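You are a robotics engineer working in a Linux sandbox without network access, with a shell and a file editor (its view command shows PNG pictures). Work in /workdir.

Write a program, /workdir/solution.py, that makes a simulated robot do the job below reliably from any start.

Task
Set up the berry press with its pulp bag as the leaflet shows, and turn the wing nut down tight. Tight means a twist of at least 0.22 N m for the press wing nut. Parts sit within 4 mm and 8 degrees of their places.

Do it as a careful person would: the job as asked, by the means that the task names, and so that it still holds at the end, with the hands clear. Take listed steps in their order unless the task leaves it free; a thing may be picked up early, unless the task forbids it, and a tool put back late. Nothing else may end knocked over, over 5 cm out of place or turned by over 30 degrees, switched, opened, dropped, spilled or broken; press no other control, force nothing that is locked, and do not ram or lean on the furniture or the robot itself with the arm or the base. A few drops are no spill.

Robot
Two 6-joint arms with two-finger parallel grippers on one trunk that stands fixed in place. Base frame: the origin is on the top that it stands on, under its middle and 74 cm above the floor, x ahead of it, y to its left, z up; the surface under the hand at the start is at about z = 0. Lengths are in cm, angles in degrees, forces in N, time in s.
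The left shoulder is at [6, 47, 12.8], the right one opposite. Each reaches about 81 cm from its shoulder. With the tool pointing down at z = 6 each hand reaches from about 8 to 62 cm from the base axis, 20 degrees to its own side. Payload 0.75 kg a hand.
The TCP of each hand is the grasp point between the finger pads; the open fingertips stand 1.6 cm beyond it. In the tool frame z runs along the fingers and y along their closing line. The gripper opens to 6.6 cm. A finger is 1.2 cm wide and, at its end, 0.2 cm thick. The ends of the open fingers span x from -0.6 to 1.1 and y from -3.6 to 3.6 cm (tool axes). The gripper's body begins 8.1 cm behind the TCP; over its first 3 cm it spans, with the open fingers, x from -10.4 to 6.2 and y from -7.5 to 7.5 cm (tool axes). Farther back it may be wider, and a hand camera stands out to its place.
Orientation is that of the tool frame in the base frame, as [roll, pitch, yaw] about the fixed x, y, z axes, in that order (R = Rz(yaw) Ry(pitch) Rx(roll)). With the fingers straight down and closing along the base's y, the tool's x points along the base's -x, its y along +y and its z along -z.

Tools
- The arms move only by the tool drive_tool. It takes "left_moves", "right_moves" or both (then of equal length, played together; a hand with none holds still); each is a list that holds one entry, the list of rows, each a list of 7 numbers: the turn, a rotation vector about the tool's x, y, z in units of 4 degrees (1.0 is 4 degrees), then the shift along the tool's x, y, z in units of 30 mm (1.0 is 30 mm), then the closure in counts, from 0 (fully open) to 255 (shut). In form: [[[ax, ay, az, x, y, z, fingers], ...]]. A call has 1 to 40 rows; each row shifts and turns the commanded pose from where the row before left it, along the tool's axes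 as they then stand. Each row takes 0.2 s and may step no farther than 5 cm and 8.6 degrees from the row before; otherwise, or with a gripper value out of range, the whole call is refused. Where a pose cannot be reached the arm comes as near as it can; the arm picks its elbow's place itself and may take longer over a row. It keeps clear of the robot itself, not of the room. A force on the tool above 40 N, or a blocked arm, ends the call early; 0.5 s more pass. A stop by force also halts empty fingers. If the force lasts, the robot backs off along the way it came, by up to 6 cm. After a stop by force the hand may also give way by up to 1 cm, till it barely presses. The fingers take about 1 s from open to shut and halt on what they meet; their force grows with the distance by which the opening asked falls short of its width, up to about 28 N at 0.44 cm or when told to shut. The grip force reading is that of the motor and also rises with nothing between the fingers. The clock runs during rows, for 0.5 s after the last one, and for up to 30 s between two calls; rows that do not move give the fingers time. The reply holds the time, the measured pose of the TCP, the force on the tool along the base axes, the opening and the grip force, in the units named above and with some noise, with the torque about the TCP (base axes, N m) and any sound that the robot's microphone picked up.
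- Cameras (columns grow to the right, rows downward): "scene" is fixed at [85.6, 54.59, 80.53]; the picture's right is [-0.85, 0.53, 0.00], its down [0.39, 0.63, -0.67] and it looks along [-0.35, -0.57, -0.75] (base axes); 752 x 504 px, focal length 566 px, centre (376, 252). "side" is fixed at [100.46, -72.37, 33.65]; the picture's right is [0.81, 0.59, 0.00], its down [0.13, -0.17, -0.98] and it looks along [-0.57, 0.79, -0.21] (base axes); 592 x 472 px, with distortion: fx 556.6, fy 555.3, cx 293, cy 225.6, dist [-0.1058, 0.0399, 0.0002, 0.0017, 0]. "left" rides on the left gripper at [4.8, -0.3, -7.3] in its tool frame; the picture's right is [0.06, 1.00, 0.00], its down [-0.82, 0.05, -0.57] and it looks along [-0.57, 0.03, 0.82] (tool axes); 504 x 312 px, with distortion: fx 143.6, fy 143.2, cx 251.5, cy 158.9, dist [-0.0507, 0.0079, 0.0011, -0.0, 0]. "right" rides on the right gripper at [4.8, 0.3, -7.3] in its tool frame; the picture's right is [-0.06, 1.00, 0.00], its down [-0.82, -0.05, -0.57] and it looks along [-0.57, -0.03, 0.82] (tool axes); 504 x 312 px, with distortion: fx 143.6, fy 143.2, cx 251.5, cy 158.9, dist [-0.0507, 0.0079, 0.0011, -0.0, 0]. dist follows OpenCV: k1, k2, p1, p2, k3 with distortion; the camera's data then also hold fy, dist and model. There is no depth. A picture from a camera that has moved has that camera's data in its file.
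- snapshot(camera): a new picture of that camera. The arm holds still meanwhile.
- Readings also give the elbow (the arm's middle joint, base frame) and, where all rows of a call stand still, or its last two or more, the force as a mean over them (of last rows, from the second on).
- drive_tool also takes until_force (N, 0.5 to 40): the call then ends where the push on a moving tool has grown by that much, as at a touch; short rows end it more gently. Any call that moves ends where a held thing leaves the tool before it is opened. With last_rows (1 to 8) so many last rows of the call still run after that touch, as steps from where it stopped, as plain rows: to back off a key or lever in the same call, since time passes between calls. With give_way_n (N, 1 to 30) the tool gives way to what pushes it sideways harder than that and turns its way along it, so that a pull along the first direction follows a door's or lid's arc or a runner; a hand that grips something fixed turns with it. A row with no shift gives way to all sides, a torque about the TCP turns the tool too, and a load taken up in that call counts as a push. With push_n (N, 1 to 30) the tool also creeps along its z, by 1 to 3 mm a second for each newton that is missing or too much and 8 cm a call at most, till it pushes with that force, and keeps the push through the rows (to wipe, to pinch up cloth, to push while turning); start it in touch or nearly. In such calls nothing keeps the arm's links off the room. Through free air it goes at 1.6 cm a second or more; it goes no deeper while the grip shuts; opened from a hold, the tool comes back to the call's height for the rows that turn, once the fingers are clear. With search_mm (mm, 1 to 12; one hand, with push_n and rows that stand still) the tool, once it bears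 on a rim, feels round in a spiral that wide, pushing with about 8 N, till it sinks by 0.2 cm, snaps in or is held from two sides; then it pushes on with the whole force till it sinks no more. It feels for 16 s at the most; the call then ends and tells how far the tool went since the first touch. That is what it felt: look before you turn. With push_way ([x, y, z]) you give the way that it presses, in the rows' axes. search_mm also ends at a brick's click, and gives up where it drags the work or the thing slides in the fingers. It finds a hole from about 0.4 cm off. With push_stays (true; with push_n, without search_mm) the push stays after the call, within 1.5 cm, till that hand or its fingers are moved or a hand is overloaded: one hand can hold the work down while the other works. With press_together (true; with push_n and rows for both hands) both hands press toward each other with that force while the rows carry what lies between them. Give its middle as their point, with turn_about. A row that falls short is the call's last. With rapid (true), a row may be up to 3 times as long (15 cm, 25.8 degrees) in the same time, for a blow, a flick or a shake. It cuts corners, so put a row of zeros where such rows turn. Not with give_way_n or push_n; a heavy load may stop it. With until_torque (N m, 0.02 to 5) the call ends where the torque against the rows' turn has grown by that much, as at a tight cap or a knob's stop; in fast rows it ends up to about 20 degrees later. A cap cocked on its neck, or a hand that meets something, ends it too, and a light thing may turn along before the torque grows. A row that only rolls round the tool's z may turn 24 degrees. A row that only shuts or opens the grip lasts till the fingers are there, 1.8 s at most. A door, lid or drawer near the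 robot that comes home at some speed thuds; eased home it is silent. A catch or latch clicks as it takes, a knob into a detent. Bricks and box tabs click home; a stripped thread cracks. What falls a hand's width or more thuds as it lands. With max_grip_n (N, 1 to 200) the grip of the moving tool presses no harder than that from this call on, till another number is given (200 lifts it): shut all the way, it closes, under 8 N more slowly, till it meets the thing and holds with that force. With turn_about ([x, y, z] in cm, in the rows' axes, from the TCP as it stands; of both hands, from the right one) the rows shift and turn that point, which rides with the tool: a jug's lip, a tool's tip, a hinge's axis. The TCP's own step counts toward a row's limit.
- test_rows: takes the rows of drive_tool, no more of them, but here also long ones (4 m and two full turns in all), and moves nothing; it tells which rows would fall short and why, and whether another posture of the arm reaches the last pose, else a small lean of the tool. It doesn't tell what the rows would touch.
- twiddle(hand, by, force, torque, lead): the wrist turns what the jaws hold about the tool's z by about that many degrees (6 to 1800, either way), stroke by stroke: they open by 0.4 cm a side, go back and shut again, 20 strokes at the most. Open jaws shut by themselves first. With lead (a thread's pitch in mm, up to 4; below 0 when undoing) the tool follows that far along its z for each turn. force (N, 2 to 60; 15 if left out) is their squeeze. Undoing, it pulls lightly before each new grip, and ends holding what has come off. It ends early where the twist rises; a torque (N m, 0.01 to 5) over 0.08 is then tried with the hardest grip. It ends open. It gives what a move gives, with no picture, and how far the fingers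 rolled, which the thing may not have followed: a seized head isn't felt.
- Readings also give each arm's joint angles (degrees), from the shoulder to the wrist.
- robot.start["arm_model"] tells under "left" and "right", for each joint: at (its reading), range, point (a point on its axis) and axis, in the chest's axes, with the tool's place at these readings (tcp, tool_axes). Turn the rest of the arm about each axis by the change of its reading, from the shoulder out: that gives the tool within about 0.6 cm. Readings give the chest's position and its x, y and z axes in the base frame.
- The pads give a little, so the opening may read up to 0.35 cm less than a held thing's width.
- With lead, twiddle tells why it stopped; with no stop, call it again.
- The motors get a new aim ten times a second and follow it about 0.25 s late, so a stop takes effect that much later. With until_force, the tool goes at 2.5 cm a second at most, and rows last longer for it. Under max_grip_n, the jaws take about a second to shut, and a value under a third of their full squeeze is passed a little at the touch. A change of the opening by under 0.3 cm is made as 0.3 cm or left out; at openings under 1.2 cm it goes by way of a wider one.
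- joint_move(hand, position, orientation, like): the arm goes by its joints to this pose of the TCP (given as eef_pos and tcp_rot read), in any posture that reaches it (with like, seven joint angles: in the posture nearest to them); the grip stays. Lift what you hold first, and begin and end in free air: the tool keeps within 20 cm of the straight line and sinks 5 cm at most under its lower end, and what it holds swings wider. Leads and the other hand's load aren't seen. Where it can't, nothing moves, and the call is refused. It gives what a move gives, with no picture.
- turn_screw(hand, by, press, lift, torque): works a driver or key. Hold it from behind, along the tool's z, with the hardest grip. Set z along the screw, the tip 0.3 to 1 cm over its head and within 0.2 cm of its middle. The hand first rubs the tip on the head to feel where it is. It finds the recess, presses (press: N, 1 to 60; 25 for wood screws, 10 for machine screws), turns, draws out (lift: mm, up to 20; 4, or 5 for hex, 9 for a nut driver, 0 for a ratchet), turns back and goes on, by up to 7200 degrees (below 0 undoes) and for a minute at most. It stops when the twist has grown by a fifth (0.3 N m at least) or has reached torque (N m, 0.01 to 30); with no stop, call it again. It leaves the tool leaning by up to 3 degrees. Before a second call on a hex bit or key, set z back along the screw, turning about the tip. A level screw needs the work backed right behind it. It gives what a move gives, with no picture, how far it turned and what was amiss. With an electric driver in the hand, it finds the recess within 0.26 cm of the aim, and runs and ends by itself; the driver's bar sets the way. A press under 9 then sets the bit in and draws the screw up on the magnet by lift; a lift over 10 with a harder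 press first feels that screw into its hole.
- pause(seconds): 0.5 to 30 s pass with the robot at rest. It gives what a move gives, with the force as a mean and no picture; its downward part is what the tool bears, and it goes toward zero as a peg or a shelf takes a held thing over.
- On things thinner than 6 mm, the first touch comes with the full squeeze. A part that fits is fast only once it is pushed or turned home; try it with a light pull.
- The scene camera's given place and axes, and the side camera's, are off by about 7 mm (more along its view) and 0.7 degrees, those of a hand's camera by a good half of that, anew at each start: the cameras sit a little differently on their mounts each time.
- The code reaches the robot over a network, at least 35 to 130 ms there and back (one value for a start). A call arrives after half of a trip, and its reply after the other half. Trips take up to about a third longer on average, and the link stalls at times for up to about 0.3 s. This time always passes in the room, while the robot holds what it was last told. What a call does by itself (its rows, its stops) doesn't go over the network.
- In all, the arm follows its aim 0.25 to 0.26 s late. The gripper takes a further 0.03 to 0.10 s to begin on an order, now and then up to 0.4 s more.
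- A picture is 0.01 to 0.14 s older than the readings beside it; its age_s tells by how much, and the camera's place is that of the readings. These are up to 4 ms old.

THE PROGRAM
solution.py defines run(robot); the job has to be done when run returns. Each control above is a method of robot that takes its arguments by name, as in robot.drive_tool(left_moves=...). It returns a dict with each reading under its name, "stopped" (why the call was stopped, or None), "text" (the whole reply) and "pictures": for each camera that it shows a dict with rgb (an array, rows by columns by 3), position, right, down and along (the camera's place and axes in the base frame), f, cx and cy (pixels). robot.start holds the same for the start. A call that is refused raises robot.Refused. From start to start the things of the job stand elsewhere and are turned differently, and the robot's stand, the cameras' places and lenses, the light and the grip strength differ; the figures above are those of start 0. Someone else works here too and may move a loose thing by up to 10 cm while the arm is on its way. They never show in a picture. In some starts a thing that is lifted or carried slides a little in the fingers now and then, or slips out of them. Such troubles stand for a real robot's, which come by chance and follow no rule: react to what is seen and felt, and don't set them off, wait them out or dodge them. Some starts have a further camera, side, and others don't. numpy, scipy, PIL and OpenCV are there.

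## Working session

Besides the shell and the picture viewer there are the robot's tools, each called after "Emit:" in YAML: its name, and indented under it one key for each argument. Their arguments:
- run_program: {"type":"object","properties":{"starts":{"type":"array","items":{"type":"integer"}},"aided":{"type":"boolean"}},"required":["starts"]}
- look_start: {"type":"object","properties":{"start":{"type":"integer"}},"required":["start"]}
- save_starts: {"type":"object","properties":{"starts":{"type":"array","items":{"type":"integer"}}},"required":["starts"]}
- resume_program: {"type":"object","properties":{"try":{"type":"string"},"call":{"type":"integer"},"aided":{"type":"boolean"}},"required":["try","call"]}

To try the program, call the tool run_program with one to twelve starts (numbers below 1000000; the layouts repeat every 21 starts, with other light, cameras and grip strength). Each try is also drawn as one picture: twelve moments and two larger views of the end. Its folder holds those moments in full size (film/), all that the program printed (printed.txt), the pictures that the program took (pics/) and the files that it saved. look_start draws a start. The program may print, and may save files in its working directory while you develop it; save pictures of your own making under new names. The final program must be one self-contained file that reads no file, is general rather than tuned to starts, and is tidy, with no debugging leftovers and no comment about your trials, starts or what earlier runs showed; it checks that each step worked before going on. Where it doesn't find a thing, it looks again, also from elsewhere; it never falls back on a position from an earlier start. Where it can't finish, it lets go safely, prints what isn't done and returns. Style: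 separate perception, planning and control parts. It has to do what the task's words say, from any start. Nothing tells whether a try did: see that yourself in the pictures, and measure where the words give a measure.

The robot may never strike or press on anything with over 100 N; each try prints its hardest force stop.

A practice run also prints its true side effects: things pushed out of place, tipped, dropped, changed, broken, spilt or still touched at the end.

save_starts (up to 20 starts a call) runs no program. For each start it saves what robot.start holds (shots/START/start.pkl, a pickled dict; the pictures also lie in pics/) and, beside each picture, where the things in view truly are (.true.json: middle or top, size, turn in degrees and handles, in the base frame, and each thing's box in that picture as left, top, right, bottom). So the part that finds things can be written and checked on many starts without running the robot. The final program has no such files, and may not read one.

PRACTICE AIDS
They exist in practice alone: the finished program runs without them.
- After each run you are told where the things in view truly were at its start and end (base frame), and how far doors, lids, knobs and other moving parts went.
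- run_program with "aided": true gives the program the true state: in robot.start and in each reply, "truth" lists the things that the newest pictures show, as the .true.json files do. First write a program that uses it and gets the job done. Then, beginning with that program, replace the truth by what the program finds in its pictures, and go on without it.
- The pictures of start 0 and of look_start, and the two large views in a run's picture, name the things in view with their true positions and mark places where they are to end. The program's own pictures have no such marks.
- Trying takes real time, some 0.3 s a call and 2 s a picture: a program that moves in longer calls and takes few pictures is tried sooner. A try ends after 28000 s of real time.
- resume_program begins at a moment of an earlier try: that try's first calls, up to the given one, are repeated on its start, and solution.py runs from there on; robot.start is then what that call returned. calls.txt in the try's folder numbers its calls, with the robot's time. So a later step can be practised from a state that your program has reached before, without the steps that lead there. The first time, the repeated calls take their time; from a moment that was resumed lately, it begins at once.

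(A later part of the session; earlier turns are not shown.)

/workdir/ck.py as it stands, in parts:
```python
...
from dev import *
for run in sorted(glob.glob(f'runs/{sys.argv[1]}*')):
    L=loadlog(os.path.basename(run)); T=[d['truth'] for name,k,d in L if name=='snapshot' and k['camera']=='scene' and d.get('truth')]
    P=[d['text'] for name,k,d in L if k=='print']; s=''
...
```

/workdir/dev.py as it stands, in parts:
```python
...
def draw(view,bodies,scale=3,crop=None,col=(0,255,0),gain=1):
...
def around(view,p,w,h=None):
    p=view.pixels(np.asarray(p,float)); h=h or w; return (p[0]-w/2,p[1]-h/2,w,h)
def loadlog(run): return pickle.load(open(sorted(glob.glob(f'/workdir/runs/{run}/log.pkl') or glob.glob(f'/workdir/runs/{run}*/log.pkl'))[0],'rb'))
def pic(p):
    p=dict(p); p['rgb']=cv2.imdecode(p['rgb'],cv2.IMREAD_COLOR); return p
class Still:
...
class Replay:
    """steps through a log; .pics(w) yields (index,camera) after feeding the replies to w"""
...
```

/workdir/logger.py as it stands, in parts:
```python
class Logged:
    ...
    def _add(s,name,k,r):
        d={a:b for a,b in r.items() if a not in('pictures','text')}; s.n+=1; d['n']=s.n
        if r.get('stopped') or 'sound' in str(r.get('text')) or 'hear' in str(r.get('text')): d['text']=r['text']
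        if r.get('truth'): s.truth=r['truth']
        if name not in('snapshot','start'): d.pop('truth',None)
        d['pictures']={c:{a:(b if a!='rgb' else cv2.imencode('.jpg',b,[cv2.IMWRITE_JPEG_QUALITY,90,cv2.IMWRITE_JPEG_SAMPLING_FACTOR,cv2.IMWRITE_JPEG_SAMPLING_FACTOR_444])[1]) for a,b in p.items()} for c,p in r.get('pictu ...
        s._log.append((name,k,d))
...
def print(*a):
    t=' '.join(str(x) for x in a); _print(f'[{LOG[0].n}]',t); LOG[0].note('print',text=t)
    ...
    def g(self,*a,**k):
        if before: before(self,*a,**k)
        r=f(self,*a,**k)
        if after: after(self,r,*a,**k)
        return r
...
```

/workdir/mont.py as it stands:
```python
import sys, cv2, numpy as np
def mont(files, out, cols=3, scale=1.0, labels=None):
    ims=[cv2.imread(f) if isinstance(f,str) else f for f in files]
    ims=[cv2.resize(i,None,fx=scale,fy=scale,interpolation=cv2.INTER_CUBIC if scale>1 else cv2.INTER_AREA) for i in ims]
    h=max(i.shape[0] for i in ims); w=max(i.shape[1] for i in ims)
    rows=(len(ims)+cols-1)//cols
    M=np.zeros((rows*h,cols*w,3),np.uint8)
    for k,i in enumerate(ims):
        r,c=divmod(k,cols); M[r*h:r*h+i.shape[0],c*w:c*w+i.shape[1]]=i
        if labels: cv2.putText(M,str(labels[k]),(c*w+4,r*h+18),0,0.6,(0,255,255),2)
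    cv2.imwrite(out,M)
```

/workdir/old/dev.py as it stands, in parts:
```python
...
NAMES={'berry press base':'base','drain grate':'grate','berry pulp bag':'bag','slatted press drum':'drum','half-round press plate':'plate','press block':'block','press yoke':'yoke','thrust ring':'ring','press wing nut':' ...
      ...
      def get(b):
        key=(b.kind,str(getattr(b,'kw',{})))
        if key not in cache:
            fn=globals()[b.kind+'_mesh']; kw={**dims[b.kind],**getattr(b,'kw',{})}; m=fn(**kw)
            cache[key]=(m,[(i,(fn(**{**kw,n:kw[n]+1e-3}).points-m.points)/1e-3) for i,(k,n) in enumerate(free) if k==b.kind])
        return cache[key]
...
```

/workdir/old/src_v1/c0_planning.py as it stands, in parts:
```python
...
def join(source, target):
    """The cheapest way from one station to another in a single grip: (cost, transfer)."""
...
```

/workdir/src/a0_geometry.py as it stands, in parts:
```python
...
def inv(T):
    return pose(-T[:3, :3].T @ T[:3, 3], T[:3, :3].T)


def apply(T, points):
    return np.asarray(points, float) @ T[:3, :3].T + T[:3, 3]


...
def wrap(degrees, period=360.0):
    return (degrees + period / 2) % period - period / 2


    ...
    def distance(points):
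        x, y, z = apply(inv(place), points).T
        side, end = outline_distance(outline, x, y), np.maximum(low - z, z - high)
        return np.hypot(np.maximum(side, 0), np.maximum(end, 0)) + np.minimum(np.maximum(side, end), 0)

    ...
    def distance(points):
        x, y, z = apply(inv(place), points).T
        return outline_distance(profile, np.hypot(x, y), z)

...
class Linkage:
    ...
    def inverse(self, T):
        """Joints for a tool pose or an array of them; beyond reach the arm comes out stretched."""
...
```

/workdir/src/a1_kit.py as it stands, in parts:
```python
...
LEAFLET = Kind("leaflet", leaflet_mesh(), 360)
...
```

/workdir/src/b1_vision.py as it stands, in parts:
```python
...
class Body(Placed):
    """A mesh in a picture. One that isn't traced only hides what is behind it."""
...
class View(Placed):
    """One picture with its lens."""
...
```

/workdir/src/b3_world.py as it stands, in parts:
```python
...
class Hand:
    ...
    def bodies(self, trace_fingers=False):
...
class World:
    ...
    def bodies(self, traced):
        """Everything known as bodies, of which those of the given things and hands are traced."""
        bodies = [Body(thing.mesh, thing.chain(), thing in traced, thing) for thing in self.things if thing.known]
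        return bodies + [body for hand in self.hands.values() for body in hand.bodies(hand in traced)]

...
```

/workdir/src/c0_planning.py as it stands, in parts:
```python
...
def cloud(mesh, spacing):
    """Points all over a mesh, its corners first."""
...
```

Emit:
run_program:
  starts: [2,5,9,10,11,13]
  aided: true

```text
start 2: the program ran to its end; ended at 1167 s after 962 calls; force stops 0; side effects: none; picture: runs/032_start2/film.png
truly, at the start (base frame, cm): berry press base middle [39.8, -0.5, 9.3], turned 84.0 degrees; drain grate middle [51.9, -13.4, 2.2], turned 84.0 degrees; berry pulp bag middle [48.4, -35.5, 2.9], turned -170.0 degrees; slatted press drum middle [34.0, -21.0, 4.4], turned 84.0 degrees; half-round press plate middle [34.6, 17.2, 2.5], turned 84.0 degrees; press block middle [40.7, 25.8, 1.9], turned 86.0 degrees; half-round press plate middle [45.2, 34.6, 2.3], turned -102.0 degrees; press block middle [58.0, 20.3, 1.9], turned 90.0 degrees; press yoke middle [46.8, 17.0, 2.2], turned -101.0 degrees; thrust ring middle [58.7, -1.0, 1.4], turned -81.0 degrees; press wing nut middle [56.2, 33.7, 1.8], turned -76.0 degrees; leaflet middle [18.0, 2.0, 14.2], turned 84.0 degrees; project board middle [34.3, 0.1, 0.5], turned 84.0 degrees
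truly, at the end (base frame, cm): berry press base middle [39.7, -0.4, 9.3], turned 83.0 degrees; berry pulp bag middle [39.8, -0.6, 6.3], turned 50.0 degrees; slatted press drum middle [39.8, -0.4, 7.2], turned 59.0 degrees; half-round press plate middle [42.5, -0.7, 9.9], turned -97.0 degrees; press block middle [39.6, -2.6, 11.9], turned -97.0 degrees; half-round press plate middle [37.2, -0.1, 9.9], turned 83.0 degrees; press block middle [40.0, 1.7, 11.9], turned 83.0 degrees; press yoke middle [39.7, -0.5, 13.6], turned -97.0 degrees; thrust ring middle [39.7, -0.5, 15.4], turned -59.0 degrees; press wing nut middle [39.7, -0.4, 17.3], turned -134.0 degrees; leaflet middle [18.1, 2.0, 14.2], turned 84.0 degrees; project board middle [34.3, 0.1, 0.5], turned 84.0 degrees
[962] The press is set up and its wing nut is tight.

start 5: the program ran to its end; ended at 1225 s after 1026 calls; force stops 0; side effects: none; picture: runs/032_start5/film.png
truly, at the start (base frame, cm): berry press base middle [43.2, -4.7, 9.3], turned 98.0 degrees; drain grate middle [62.2, -13.3, 2.2], turned -153.0 degrees; berry pulp bag middle [62.2, -33.5, 2.9], turned -148.0 degrees; slatted press drum middle [42.8, -26.0, 4.4], turned 98.0 degrees; half-round press plate middle [33.6, 11.0, 2.5], turned 98.0 degrees; press block middle [37.3, 20.9, 1.9], turned 100.0 degrees; half-round press plate middle [43.7, 12.5, 2.5], turned -82.0 degrees; press block middle [36.1, 28.2, 1.9], turned -92.0 degrees; press yoke middle [57.5, 28.3, 2.2], turned -80.0 degrees; thrust ring middle [63.5, 14.1, 0.5], turned -49.0 degrees; press wing nut middle [46.7, 24.7, 2.3], turned 17.0 degrees; leaflet middle [21.5, -8.0, 14.2], turned 98.0 degrees; project board middle [37.7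, -5.6, 0.5], turned 98.0 degrees
truly, at the end (base frame, cm): berry press base middle [43.1, -4.8, 9.3], turned 98.0 degrees; berry pulp bag middle [43.0, -4.9, 6.3], turned -93.0 degrees; slatted press drum middle [43.2, -4.8, 7.2], turned 70.0 degrees; half-round press plate middle [40.5, -5.2, 9.9], turned 98.0 degrees; press block middle [43.4, -6.9, 11.9], turned 98.0 degrees; half-round press plate middle [45.9, -4.4, 9.9], turned -82.0 degrees; press block middle [42.8, -2.7, 11.9], turned -82.0 degrees; press yoke middle [43.1, -4.7, 13.6], turned -82.0 degrees; thrust ring middle [43.1, -4.7, 15.4], turned -104.0 degrees; press wing nut middle [43.1, -4.8, 17.3], turned -103.0 degrees; leaflet middle [21.5, -8.0, 14.2], turned 98.0 degrees; project board middle [37.7, -5.6, 0.5], turned 98.0 degrees
[1026] The press is set up and its wing nut is tight.

start 9: the program ran to its end; ended at 1310 s after 1048 calls; force stops 0; side effects: none; picture: runs/032_start9/film.png
truly, at the start (base frame, cm): berry press base middle [43.4, 1.0, 9.3], turned 93.0 degrees; drain grate middle [59.5, -2.0, 2.2], turned 110.0 degrees; berry pulp bag middle [57.3, -33.1, 2.8], turned -135.0 degrees; slatted press drum middle [41.0, -20.2, 4.4], turned 93.0 degrees; half-round press plate middle [35.4, 17.6, 2.5], turned 93.0 degrees; press block middle [38.9, 28.8, 1.9], turned -63.0 degrees; half-round press plate middle [52.3, 23.8, 2.5], turned 91.0 degrees; press block middle [60.9, 31.4, 1.9], turned -154.0 degrees; press yoke middle [52.1, 36.8, 1.9], turned -166.0 degrees; thrust ring middle [56.6, 14.5, 1.4], turned -155.0 degrees; press wing nut middle [62.2, 13.9, 2.3], turned 86.0 degrees; leaflet middle [21.6, -0.1, 14.2], turned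 93.0 degrees; project board middle [37.9, 0.7, 0.5], turned 93.0 degrees
truly, at the end (base frame, cm): berry press base middle [43.4, 1.0, 9.3], turned 93.0 degrees; berry pulp bag middle [43.3, 0.8, 6.3], turned 11.0 degrees; slatted press drum middle [43.5, 1.0, 7.2], turned 12.0 degrees; half-round press plate middle [46.2, 1.1, 9.9], turned -87.0 degrees; press block middle [43.6, -1.1, 11.9], turned 93.0 degrees; half-round press plate middle [40.8, 0.8, 9.9], turned 93.0 degrees; press block middle [43.3, 3.0, 11.9], turned -87.0 degrees; press yoke middle [43.4, 1.0, 13.6], turned 93.0 degrees; thrust ring middle [43.4, 1.0, 15.4], turned 150.0 degrees; press wing nut middle [43.4, 1.0, 17.3], turned 52.0 degrees; leaflet middle [21.6, -0.1, 14.2], turned 93.0 degrees; project board middle [37.9, 0.7, 0.5], turned 93.0 degrees
[272]  find plate True was 0.01 moved 9.6 [20.4 -3.3 -0.1] tilt 0
[272] Setback: the plate isn't where it was
[292] Setback: the left hand is empty
[301]  find plate True was 0.00 moved 3.3 [20.6 -3.5 -0.1] tilt 0
[630] Setback: the left hand is empty
[639]  find ring True was 0.00 moved 4.9 [ 12.8 -14.   -0.1] tilt 0
[1048] The press is set up and its wing nut is tight.

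start 10: the program ran to its end; ended at 1205 s after 1037 calls; force stops 0; side effects: none; picture: runs/032_start10/film.png
truly, at the start (base frame, cm): berry press base middle [46.0, -2.2, 9.3], turned 83.0 degrees; drain grate middle [61.3, -9.2, 2.2], turned 158.0 degrees; berry pulp bag middle [57.2, -35.0, 2.9], turned 49.0 degrees; slatted press drum middle [39.8, -22.5, 4.4], turned 83.0 degrees; half-round press plate middle [41.1, 15.6, 2.5], turned 83.0 degrees; press block middle [47.4, 24.1, 1.9], turned 85.0 degrees; half-round press plate middle [51.3, 14.3, 2.5], turned -97.0 degrees; press block middle [43.9, 30.9, 1.9], turned 69.0 degrees; press yoke middle [62.5, 6.1, 2.2], turned -126.0 degrees; thrust ring middle [67.8, 24.0, 1.4], turned 81.0 degrees; press wing nut middle [60.2, 30.1, 2.3], turned 125.0 degrees; leaflet middle [24.3, 0.7, 14.2], turned 83.0 degrees; project board middle [40.6, -1.5, 0.5], turned 83.0 degrees
truly, at the end (base frame, cm): berry press base middle [46.0, -1.9, 9.3], turned 80.0 degrees; berry pulp bag middle [45.8, -1.9, 6.3], turned 85.0 degrees; slatted press drum middle [46.1, -1.9, 7.2], turned 8.0 degrees; half-round press plate middle [43.4, -1.4, 9.9], turned 80.0 degrees; press block middle [45.8, -3.9, 11.9], turned 80.0 degrees; half-round press plate middle [48.7, -2.3, 9.9], turned -100.0 degrees; press block middle [46.5, 0.2, 11.9], turned -99.0 degrees; press yoke middle [46.1, -1.9, 13.6], turned -101.0 degrees; thrust ring middle [46.1, -1.8, 15.4], turned 40.0 degrees; press wing nut middle [46.0, -1.9, 17.3], turned 93.0 degrees; leaflet middle [23.6, 0.8, 14.2], turned 83.0 degrees; project board middle [40.6, -1.5, 0.5], turned 83.0 degrees
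[531] Setback: the left arm didn't get where it was sent
[1037] The press is set up and its wing nut is tight.

start 11: the program ran to its end; ended at 1352 s after 1056 calls; force stops 0; side effects: none; picture: runs/032_start11/film.png
truly, at the start (base frame, cm): berry press base middle [44.7, -0.2, 9.3], turned 89.0 degrees; drain grate middle [62.7, -3.9, 2.2], turned -9.0 degrees; berry pulp bag middle [55.7, -29.7, 2.9], turned -151.0 degrees; slatted press drum middle [41.0, -21.2, 4.4], turned 89.0 degrees; half-round press plate middle [37.8, 16.9, 2.5], turned 89.0 degrees; press block middle [43.0, 26.0, 1.9], turned 91.0 degrees; half-round press plate middle [48.0, 16.8, 2.5], turned -91.0 degrees; press block middle [37.7, 33.7, 1.9], turned 34.0 degrees; press yoke middle [61.3, 14.9, 2.2], turned -165.0 degrees; thrust ring middle [62.4, 33.4, 1.4], turned -63.0 degrees; press wing nut middle [60.0, 22.7, 2.3], turned -45.0 degrees; leaflet middle [22.8, 0.0, 14.2], turned 89.0 degrees; project board middle [39.2, -0.1, 0.5], turned 89.0 degrees
truly, at the end (base frame, cm): berry press base middle [44.6, -0.1, 9.3], turned 89.0 degrees; berry pulp bag middle [44.5, -0.2, 6.3], turned -127.0 degrees; slatted press drum middle [44.5, -0.1, 7.2], turned 28.0 degrees; half-round press plate middle [41.7, -0.2, 9.9], turned 94.0 degrees; press block middle [44.4, -2.2, 11.9], turned 92.0 degrees; half-round press plate middle [47.3, -0.1, 9.9], turned -89.0 degrees; press block middle [44.4, 1.9, 11.9], turned -88.0 degrees; press yoke middle [44.5, -0.1, 13.6], turned 89.0 degrees; thrust ring middle [44.6, -0.1, 15.4], turned -101.0 degrees; press wing nut middle [44.6, -0.1, 17.3], turned -92.0 degrees; leaflet middle [22.8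, 0.0, 14.2], turned 89.0 degrees; project board middle [39.2, -0.1, 0.5], turned 89.0 degrees
[478]  find block True was 0.04 moved 9.3 [26.2  1.8 -0. ] tilt 0
[1056] The press is set up and its wing nut is tight.

start 13: the program ran to its end; ended at 1269 s after 1075 calls; force stops 0; side effects: none; picture: runs/032_start13/film.png
truly, at the start (base frame, cm): berry press base middle [39.2, -1.1, 9.3], turned 87.0 degrees; drain grate middle [52.1, -13.2, 2.2], turned 87.0 degrees; berry pulp bag middle [50.3, -31.0, 2.9], turned 98.0 degrees; slatted press drum middle [34.7, -21.9, 4.4], turned 87.0 degrees; half-round press plate middle [32.9, 16.3, 2.5], turned 87.0 degrees; press block middle [38.4, 25.2, 1.9], turned 89.0 degrees; half-round press plate middle [43.1, 15.8, 2.5], turned -93.0 degrees; press block middle [38.7, 30.2, 1.9], turned 85.0 degrees; press yoke middle [54.9, 11.5, 2.2], turned 137.0 degrees; thrust ring middle [60.2, 0.2, 1.4], turned -43.0 degrees; press wing nut middle [59.3, 30.7, 2.3], turned -107.0 degrees; leaflet middle [17.3, 0.0, 14.2], turned 87.0 degrees; project board middle [33.7, -0.8, 0.5], turned 87.0 degrees
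truly, at the end (base frame, cm): berry press base middle [39.2, -0.8, 9.3], turned 84.0 degrees; berry pulp bag middle [39.1, -0.8, 6.3], turned -145.0 degrees; slatted press drum middle [39.2, -0.7, 7.2], turned 29.0 degrees; half-round press plate middle [36.5, -0.4, 9.9], turned 85.0 degrees; press block middle [39.0, -2.7, 11.9], turned -96.0 degrees; half-round press plate middle [41.8, -0.9, 9.9], turned -95.0 degrees; press block middle [39.4, 1.4, 11.9], turned -96.0 degrees; press yoke middle [39.1, -0.6, 13.6], turned 84.0 degrees; thrust ring middle [39.1, -0.7, 15.4], turned -46.0 degrees; press wing nut middle [39.2, -0.8, 17.3], turned 64.0 degrees; project board middle [33.7, -0.8, 0.5], turned 87.0 degrees; leaflet middle [17.3, 0.0, 14.2], turned 87.0 degrees
[329] Setback: the left hand is empty
[338]  find plate True was 0.00 moved 8.0 [20.7  4.  -0.1] tilt 0
[607] Setback: the left arm didn't get where it was sent
[615] Setback: the left arm didn't get where it was sent
[1075] The press is set up and its wing nut is tight.
```

```bash
cd /workdir && export OMP_NUM_THREADS=1 OPENBLAS_NUM_THREADS=1; python ck.py 032; cat > mv.py <<'EOF'
"""mv.py prefix [min]: when base, leaflet and loose things that aren't handled moved"""
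from dev import *
lim=float(sys.argv[2]) if len(sys.argv)>2 else .25
for run in sorted(glob.glob(f'runs/{sys.argv[1]}*')):
    L=loadlog(os.path.basename(run)); old=None; last=''; n0=0; o=[]; cur=''
    for name,k,d in L:
        if k=='print' and not d['text'].startswith(('survey',' find')):
            last=' '.join(d['text'].split()[:3]); cur=d['text'].split()[1] if d['text'].startswith('grasp') else cur
        if name=='snapshot' and k['camera']=='scene' and d.get('truth'):
            T=[u for u in d['truth'] if NAMES[u['name']]]
            for u in T if old else []:
                vs=[v for v in old if v['name']==u['name']]; n=NAMES[u['name']]
                if len(vs)!=1+(n in('plate','block')) or n==cur or n not in('base','leaflet') and u['centre'][2]>4.6: continue
                v=min(vs,key=lambda v:np.linalg.norm(np.subtract(u['centre'],v['centre']))); g=np.linalg.norm(np.subtract(u['centre'],v['centre'])); y=wrap(u['yaw']-v['yaw'])
                if g>lim or abs(y)>1.5*lim/.25: o.append(f"{n0}-{d['n']} [{last}] {n} {g:.1f}/{y:.0f}")
            old=T; n0=d['n']
    print(run[5:],'; '.join(o))
EOF
python mv.py 032; python mv.py 029; python tl.py 032_start10 522 536; python tl.py 032_start13 598 620
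```

```text
032_start10  ba 0.20 dr 0.10 pl 0.05 pl 0.12 bl 0.18 bl 0.14 yo 0.12 ri 0.17 nu 0.01 | grasps 10 air 0 setb 1 finds 1 strokes 14 0.43 z 14.93
032_start11  gr 0.10 ba 0.14 dr 0.10 pl 0.31/5 pl 0.09/2 bl 0.16/3 bl 0.26/3 yo 0.12 ri 0.10 nu 0.01 | grasps 10 air 0 setb 0 finds 1 strokes 15 0.43 z 14.94
032_start13  gr 0.10 ba 0.10 dr 0.10 pl 0.15 pl 0.18 bl 0.19 bl 0.11 yo 0.23 ri 0.17 nu 0.01 | grasps 12 air 0 setb 3 finds 2 strokes 13 0.46 z 14.95
032_start2  gr 0.03 ba 0.22 dr 0.10 pl 0.19 pl 0.11 bl 0.19 bl 0.05 yo 0.12 ri 0.14 nu 0.01 | grasps 10 air 0 setb 0 finds 0 strokes 13 0.44 z 14.94
032_start5  ba 0.14 dr 0.10 pl 0.04 pl 0.20 bl 0.02 bl 0.02 yo 0.12 ri 0.14 nu 0.01 | grasps 11 air 1 setb 0 finds 0 strokes 13 0.43 z 14.94
032_start9  ba 0.22 dr 0.10 pl 0.18 pl 0.07 bl 0.09 bl 0.10 yo 0.06 ri 0.10 nu 0.01 | grasps 13 air 0 setb 3 finds 3 strokes 13 0.45 z 14.95
032_start10 474-484 [lower block left] leaflet 0.7/0; 996-1030 [stroke 0.15 z] base 0.3/-2
032_start11 
032_start13 327-335 [recover] block 0.7/-9; 1026-1068 [stroke 0.09 z] base 0.3/-3
032_start2 
032_start5 
032_start9 
029_start0 
029_start4 
029_start6 
029_start7 
522 l [62.04  7.64  4.91] lag [0.08 0.18 0.33] F [-17   9   1] w 4.3
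523 l [62.11  7.57  4.72] lag [0.14 0.12 0.14] F [-17   9   1] w 4.3
524 l [61.97  7.52  4.69] lag [0.01 0.06 0.11] F [-16   8   1] w 4.3
525 LOOK ['left'] 
526 l [62.33  6.35  3.22] lag [-0.18  0.18  0.07] F [-18  10   1] w 4.3
527 l [62.6   6.26  3.25] lag [0.08 0.09 0.1 ] F [-18  10   1] w 4.3
528 l [62.6   6.24  3.23] lag [0.07 0.07 0.07] F [-15   8   2] w 4.3
529 l [62.54  6.14  3.19] lag [ 0.01 -0.03  0.03] F [-18   8   1] w 2.55
530 LOOK ['left']  yoke 0.59 [62.53  6.2   0.93] tilt 0.3
531 # Setback: the left arm didn't get where it was sent
531 # recover
533 # survey
598 LOOK ['left', 'scene', 'side'] 
599 l [59.9   1.46  3.31] lag [0.16 0.14 0.34] F [-12  10   2] w 4.96
600 l [59.97  1.42  3.2 ] lag [0.22 0.09 0.22] F [-14  10   3] w 4.96
601 l [59.92  1.36  3.16] lag [0.16 0.04 0.18] F [-3  2  4] w 4.96
602 l [59.77  1.39  2.84] lag [ 0.02  0.07 -0.14] F [ 4 -2  4] w 4.96
603 LOOK ['left'] 
604 l [60.62 -0.11  1.92] lag [ 0.08 -0.02  0.12] F [-14  10   2] w 4.96
605 l [60.54 -0.23  1.96] lag [-0.   -0.14  0.16] F [-10   7   2] w 3.03
606 LOOK ['left']  ring 0.61 [60.57 -0.21  0.89] tilt 1.1
607 # Setback: the left arm didn't get where it was sent
607 # recover
609 # survey
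613 LOOK ['scene', 'side', 'left', 'right']  ring 0.57 [60.62 -0.05  8.14] tilt 1.6 err [ 0.43 -0.26  0.04  0.    0.62]
615 # Setback: the left arm didn't get where it was sent
615 # recover
617 l [60.79  0.09 16.73] lag [0.14 0.1  0.09] F [-19  14  -5] w 3.03
620 LOOK ['left', 'scene', 'side']  ring 0.61 [60.83  0.01 16.84] tilt 0.8 err [ 0.43 -0.29  0.14  0.   -0.22]
620 # carry ring left cost 1.8 skew 0 board lean 54
```

```bash
cd /workdir && export OMP_NUM_THREADS=1 OPENBLAS_NUM_THREADS=1; sed -i "s/if r.get('stopped') or 'sound'/if r.get('stopped') or 'out of reach' in str(r.get('text')) or 'sound'/" logger.py; python - <<'EOF'
from dev import *
for run,ns in (('032_start10',(529,531,532)),('032_start13',(605,607,608,609,614,615,616,617))):
    for name,k,d in loadlog(run):
        if name!='note' and d['n'] in ns and 'left_eef_pos' in d: print(run,d['n'],name,d['left_eef_pos'],d['left_joint angles'],d['stopped'],len(k.get('left_moves',[[]])[0]),np.round(np.sum(k.get('left_moves',[[[0]]])[0],0),1))
print(Still(0).start['arm_model']['left']['range'])
EOF
python show.py 032_start10 474:sc,480:sc,480:si,484:sc 2 330
```

```text
032_start10 529 drive_tool [63.02, 7.46, 5.1] [26.9, 55.4, 0.0, 47.0, 41.6, 45.6, -53.3] None 2 [  0.   0.   0.   0.   0.   0. 510.]
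032_start10 531 drive_tool [62.87, 7.5, 7.58] [26.9, 54.1, 0.0, 44.3, 38.6, 49.4, -49.3] None 6 [  -0.1   -0.4    0.2   -1.4   -0.2   -1.2 1530. ]
032_start10 532 joint_move [62.83, 7.46, 7.59] [26.9, 54.1, 0.0, 44.3, 38.8, 49.5, -49.4] None 0 [0]
032_start13 605 drive_tool [59.35, -0.23, 2.44] [35.4, 56.8, 0.0, 52.4, 48.7, 30.1, -58.3] None 2 [  0.   0.   0.   0.   0.   0. 510.]
032_start13 607 drive_tool [59.38, -0.16, 5.61] [35.5, 54.3, 0.0, 50.8, 42.8, 33.2, -51.6] None 7 [  -0.1   -0.4    0.1   -1.6   -0.1   -1.  1785. ]
032_start13 608 joint_move [59.31, -0.19, 5.56] [35.5, 54.3, 0.0, 50.8, 43.0, 33.4, -51.7] None 0 [0]
032_start13 609 drive_tool [59.55, -0.03, 9.57] [35.5, 51.8, 0.0, 47.6, 36.7, 37.5, -44.3] None 8 [  -0.1   -0.2    0.    -1.6   -0.    -1.1 2040. ]
032_start13 614 joint_move [59.56, -0.05, 9.61] [35.5, 51.8, 0.0, 47.6, 36.7, 37.4, -44.7] None 0 [0]
032_start13 615 drive_tool [59.69, 0.07, 13.6] [35.4, 50.6, 0.0, 41.9, 31.3, 43.3, -37.6] None 8 [  -0.1   -0.2    0.    -1.5   -0.    -1.1 2040. ]
032_start13 616 joint_move [59.74, 0.03, 13.68] [35.4, 50.6, 0.0, 41.9, 31.3, 43.0, -37.8] None 0 [0]
032_start13 617 drive_tool [59.92, 0.24, 18.18] [35.4, 51.3, 0.0, 31.8, 26.2, 51.0, -30.6] None 8 [  -0.1    0.1   -0.1   -1.    -0.    -0.8 2040. ]
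[[-175.0, 175.0], [-104.0, 70.0], [0.0, 0.0], [2.0, 178.0], [-175.0, 175.0], [-105.0, 126.0], [-175.0, 175.0]]
```

View /workdir/tmp/a.png

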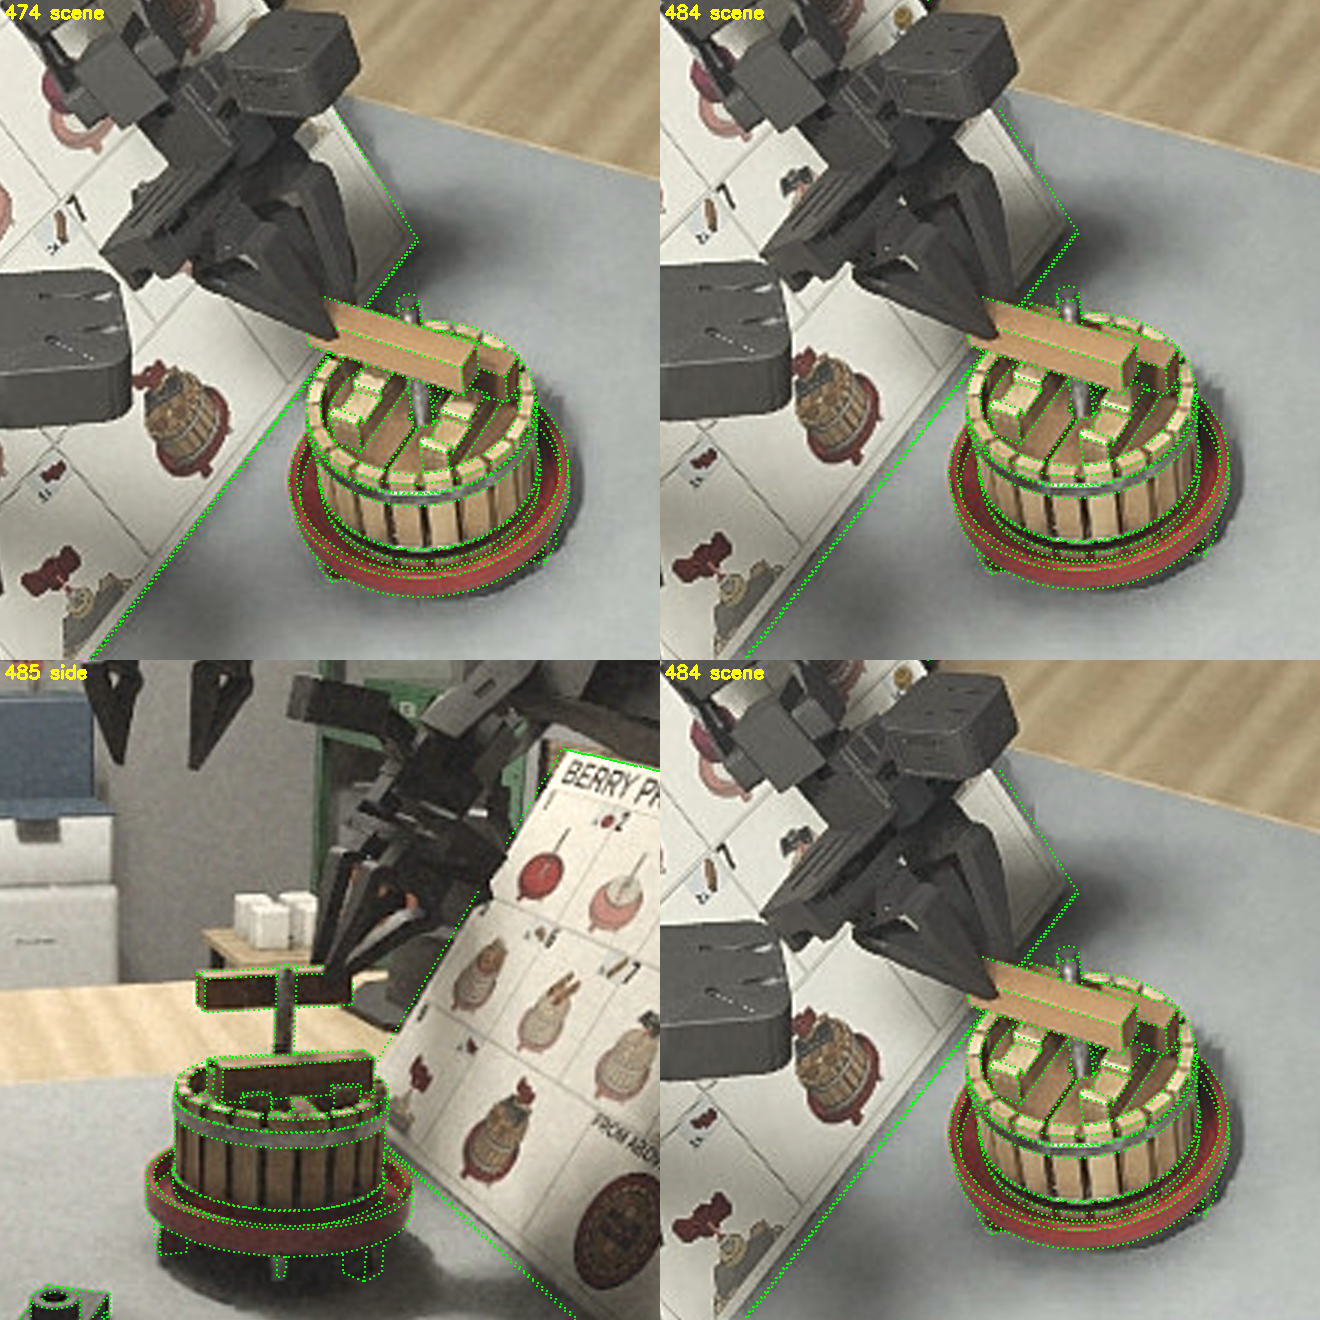

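```bash
cd /workdir && export OMP_NUM_THREADS=1 OPENBLAS_NUM_THREADS=1; cat > cl.py <<'EOF'
"""cl.py run from to: modelled gap between arm links and the leaflet"""
from dev import *
r=Replay(sys.argv[1]); w=World(r); a,b=int(sys.argv[2]),int(sys.argv[3]); LT=None
for name,k,d in r.log:
    if k=='look' and (LT is None or d['n']<=a): LT=d['things'][2][0]
    if k=='print' and a-30<=d['n']<=b: print(d['n'],d['text'])
    if k=='drive' and a<=d['n']<=b:
        h=w.hands[d['side']]; h.q=h.linkage.inverse(d['tool']); o=[]
        for B in h.bodies()[:4]:
            P=cloud(B.mesh,.5); g=LEAFLET.mesh.distance(apply(inv(LT)@B.T,P)); o.append((round(g.min(),2),P[g.argmin()]) if g.min()<3 else None)
        print(d['n'],np.round(h.q),o[1:])
    if name=='snapshot' and a<=d['n']<=b and k['camera']=='scene': print('   true',[(u['centre'],u['yaw']) for u in d['truth'] if u['name']=='leaflet'],'est',apply(LT,LEAFLET.mesh.centre))
EOF
python cl.py 032_start10 470 496; cat > solution.py <<'EOF'
def run(robot):
    print([l for l in robot.start["text"].split("\n") if not l.startswith(("right","chest","left_"))], robot.start["left_eef_pos"])
    r = robot.drive_tool(left_moves=[[[0,0,0,0,0,0,255]]*3])
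    print(r["left_eef_pos"], [l for l in r["text"].split("\n") if not l.startswith(("right","chest","left_"))])
    r = robot.drive_tool(left_moves=[[[0,0,0,-0.085,0,-0.053,255]]*3])
    print(r["left_eef_pos"], [l for l in r["text"].split("\n") if not l.startswith(("right","chest","left_"))])
EOF
```

```text
443 release block left cost 1.6 skew 0 base lean 27
450 survey
454 grasp block left cost 3.7 skew 0 base lean 36
470 carry block left cost 3.7 skew 0 base lean 36
472 [-64.  44.  38.  30.  78. -58.] [(1.16, array([ 3.25,  3.2 , -1.9 ])), (2.52, array([-5.33, -3.66, -1.9 ])), (2.51, array([ 1.76,  6.35, -8.1 ]))]
   true [([24.3, 0.7, 14.2], 83.0)] est [24.23  0.85 14.31]
475 lower block left cost 3.7 skew 0 base lean 36
476 [-63.  44.  40.  30.  77. -59.] [(1.18, array([ 3.69,  3.2 , -1.9 ])), (2.5, array([-6.91, -4.7 , -0.38])), (2.5, array([  0.72,  -7.5 , -10.2 ]))]
477 [-63.  44.  41.  31.  76. -60.] [(1.21, array([ 3.69,  3.2 , -1.9 ])), (2.5, array([-8.06, -4.7 ,  0.23])), (2.51, array([ -0.75,   2.5 , -11.95]))]
478 [-64.  44.  40.  31.  76. -59.] [(1.4, array([ 3.69,  3.2 , -1.9 ])), (2.52, array([-4.8 , -3.13, -1.9 ])), (2.51, array([  0.24,   2.19, -10.2 ]))]
479 [-64.  44.  39.  30.  76. -59.] [(1.22, array([ 3.69,  3.2 , -1.9 ])), (2.5, array([-7.38, -2.22, -1.9 ])), (2.5, array([  0.24,   4.73, -10.2 ]))]
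480 [-64.  44.  40.  30.  76. -59.] [(1.13, array([ 3.69,  3.2 , -1.9 ])), (2.51, array([-5.38, -4.7 , -0.38])), (2.5, array([ 1.76,  2.65, -8.1 ]))]
481 [-64.  44.  40.  31.  76. -59.] [(1.14, array([ 3.69,  3.2 , -1.9 ])), (2.51, array([-9.22, -4.7 ,  0.23])), (2.5, array([ 1.76,  1.73, -8.1 ]))]
482 [-64.  44.  40.  31.  77. -59.] [(1.23, array([ 3.69,  3.2 , -1.9 ])), (2.51, array([-8.98, -1.76, -1.9 ])), (2.5, array([ 1.76,  4.04, -8.1 ]))]
   true [([23.6, 0.8, 14.2], 83.0)] est [24.23  0.85 14.31]
486 [-64.  44.  41.  31.  76. -59.] [(1.13, array([ 3.69,  3.2 , -1.9 ])), (2.5, array([-4.8 , -2.82, -1.29])), (2.55, array([ 1.72,  7.5 , -8.26]))]
487 [-64.  44.  41.  31.  76. -59.] [(1.11, array([ 3.69,  3.2 , -1.9 ])), (2.5, array([ 0.13, -2.22, -1.9 ])), (2.51, array([  2.3 ,  -2.5 , -18.29]))]
488 [-64.  44.  41.  31.  75. -60.] [(1.28, array([ 3.69,  3.2 , -1.9 ])), (2.5, array([-9.22, -4.7 ,  0.23])), (2.51, array([ 1.76,  5.88, -8.1 ]))]
489 [-64.  43.  42.  31.  75. -60.] [(1.33, array([ 3.83,  3.2 , -1.9 ])), (2.51, array([-2.76, -2.5 , -1.32])), (2.51, array([  0.27,  -2.5 , -10.42]))]
490 [-64.  44.  42.  31.  74. -60.] [(1.24, array([ 3.83,  3.2 , -1.9 ])), (2.5, array([-6.78, -2.5 , -0.8 ])), (2.5, array([  1.74,   2.5 , -18.29]))]
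491 [-64.  43.  44.  31.  74. -60.] [(1.41, array([ 3.83,  3.2 , -1.9 ])), (2.51, array([-2.37, -0.74, -1.9 ])), (2.5, array([  0.15,   2.5 , -10.42]))]
492 [-64.  43.  45.  31.  73. -61.] [(1.34, array([ 3.83,  3.2 , -1.9 ])), (2.5, array([-9.6 , -2.07, -0.38])), (2.5, array([ 1.76,  7.27, -8.1 ]))]
493 [-64.  43.  45.  31.  72. -61.] [(1.34, array([ 3.83,  3.2 , -1.9 ])), (2.5, array([-10.8 ,  -1.73,  -0.29])), (2.5, array([  2.19,  -2.5 , -19.81]))]
494 [-64.  43.  46.  31.  71. -62.] [(1.2, array([ 4.71,  2.8 , -1.9 ])), (2.5, array([-3.28,  1.67, -1.9 ])), (2.51, array([ 1.76,  7.27, -8.1 ]))]
495 [-64.  43.  47.  31.  70. -62.] [(1.07, array([ 5. ,  2.4, -1.9])), (2.5, array([ 1.5 ,  0.19, -0.29])), (2.5, array([ -3.24,   2.5 , -15.44]))]
496 [-64.  43.  47.  32.  70. -63.] [(1.08, array([ 5. ,  2.4, -1.9])), (2.5, array([-9.6 , -3.66,  1.9 ])), (2.51, array([  0.27,  -2.5 , -10.42]))]
```

Emit:
resume_program:
  try: "032_start13"
  call: 607

```text
start 13: the program ran to its end; ended at 668 s after 2 calls; force stops 0; side effects: press ring is still touched; picture: runs/033_start13/film.png
truly, at the start (base frame, cm): berry press base middle [39.2, -1.1, 9.3], turned 87.0 degrees; drain grate middle [52.1, -13.2, 2.2], turned 87.0 degrees; berry pulp bag middle [50.3, -31.0, 2.9], turned 98.0 degrees; slatted press drum middle [34.7, -21.9, 4.4], turned 87.0 degrees; half-round press plate middle [32.9, 16.3, 2.5], turned 87.0 degrees; press block middle [38.4, 25.2, 1.9], turned 89.0 degrees; half-round press plate middle [43.1, 15.8, 2.5], turned -93.0 degrees; press block middle [38.7, 30.2, 1.9], turned 85.0 degrees; press yoke middle [54.9, 11.5, 2.2], turned 137.0 degrees; thrust ring middle [60.2, 0.2, 1.4], turned -43.0 degrees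; press wing nut middle [59.3, 30.7, 2.3], turned -107.0 degrees; leaflet middle [17.3, 0.0, 14.2], turned 87.0 degrees; project board middle [33.7, -0.8, 0.5], turned 87.0 degrees
truly, at the end (base frame, cm): berry press base middle [39.2, -1.1, 9.3], turned 87.0 degrees; drain grate middle [39.2, -1.0, 5.0], turned 85.0 degrees; berry pulp bag middle [39.1, -1.1, 6.3], turned -141.0 degrees; slatted press drum middle [39.2, -1.0, 7.2], turned 32.0 degrees; half-round press plate middle [36.6, -0.9, 9.9], turned 88.0 degrees; press block middle [39.2, -3.0, 11.9], turned -92.0 degrees; half-round press plate middle [41.8, -1.1, 9.9], turned -92.0 degrees; press block middle [39.3, 1.2, 11.9], turned -93.0 degrees; press yoke middle [39.2, -0.9, 13.6], turned 87.0 degrees; thrust ring middle [60.1, 0.1, 5.5], turned -43.0 degrees; press wing nut middle [59.3, 30.7, 2.3], turned -107.0 degrees; project board middle [33.7, -0.8, 0.5], turned 87.0 degrees; leaflet middle [17.3, 0.0, 14.2], turned 87.0 degrees
['time_s: 665.1', "left joints allow a turn about the tool's z of: [120.0, -220.0]"] [59.38, -0.15, 5.58]
[59.37, -0.15, 5.57] ['time_s: 666.2', "left joints allow a turn about the tool's z of: [120.0, -220.0]"]
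[59.44, -0.2, 6.47] ['time_s: 667.5', "left joints allow a turn about the tool's z of: [120.0, -220.0]"]
```

```bash
cd /workdir && export OMP_NUM_THREADS=1 OPENBLAS_NUM_THREADS=1; cat > el.py <<'EOF'
"""el.py run:n:cam:side,... : arm model round the elbow"""
from dev import *
ims=[];lab=[]
for a in sys.argv[1].split(','):
    run,n,cam,side=a.split(':'); r=Replay(run); w=World(r); calls={d['n']:d for name,k,d in r.log if name!='note'}
    for name,k,d in r.log:
        vs=[v for v in d['views'] if v[0]>=int(n) and v[1].startswith(cam)] if k=='look' else []
        if vs: break
    n,c,T=vs[0]; v=View(pic(calls[n]['pictures'][c]),[T]); h=w.hands[side]; h.q=h.linkage.inverse(d['hands'][side][0])
    B=h.bodies()[:3]+[Body(LEAFLET.mesh,[d['things'][2][0]])]
    for b in B: b.traced=True
    ims.append(draw(v,B,4,around(v,B[1].T[:3,3],int(sys.argv[2])),gain=1.8)); lab.append(f'{run} {n} {c}')
mont(ims,'tmp/a.png',2,1.0,lab)
EOF
python el.py 032_start10:474:si:left,032_start10:484:si:left,028_start1:100:sc:left,028_start1:100:sc:right 190; sed -i 's/o\[1:\])/o[:2])/' cl.py; python cl.py 032_start10 476 480 | tail -3
```

```text
478 [-64.  44.  40.  31.  76. -59.] [None, (1.4, array([ 3.69,  3.2 , -1.9 ]))]
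479 [-64.  44.  39.  30.  76. -59.] [None, (1.22, array([ 3.69,  3.2 , -1.9 ]))]
480 [-64.  44.  40.  30.  76. -59.] [None, (1.13, array([ 3.69,  3.2 , -1.9 ]))]
```

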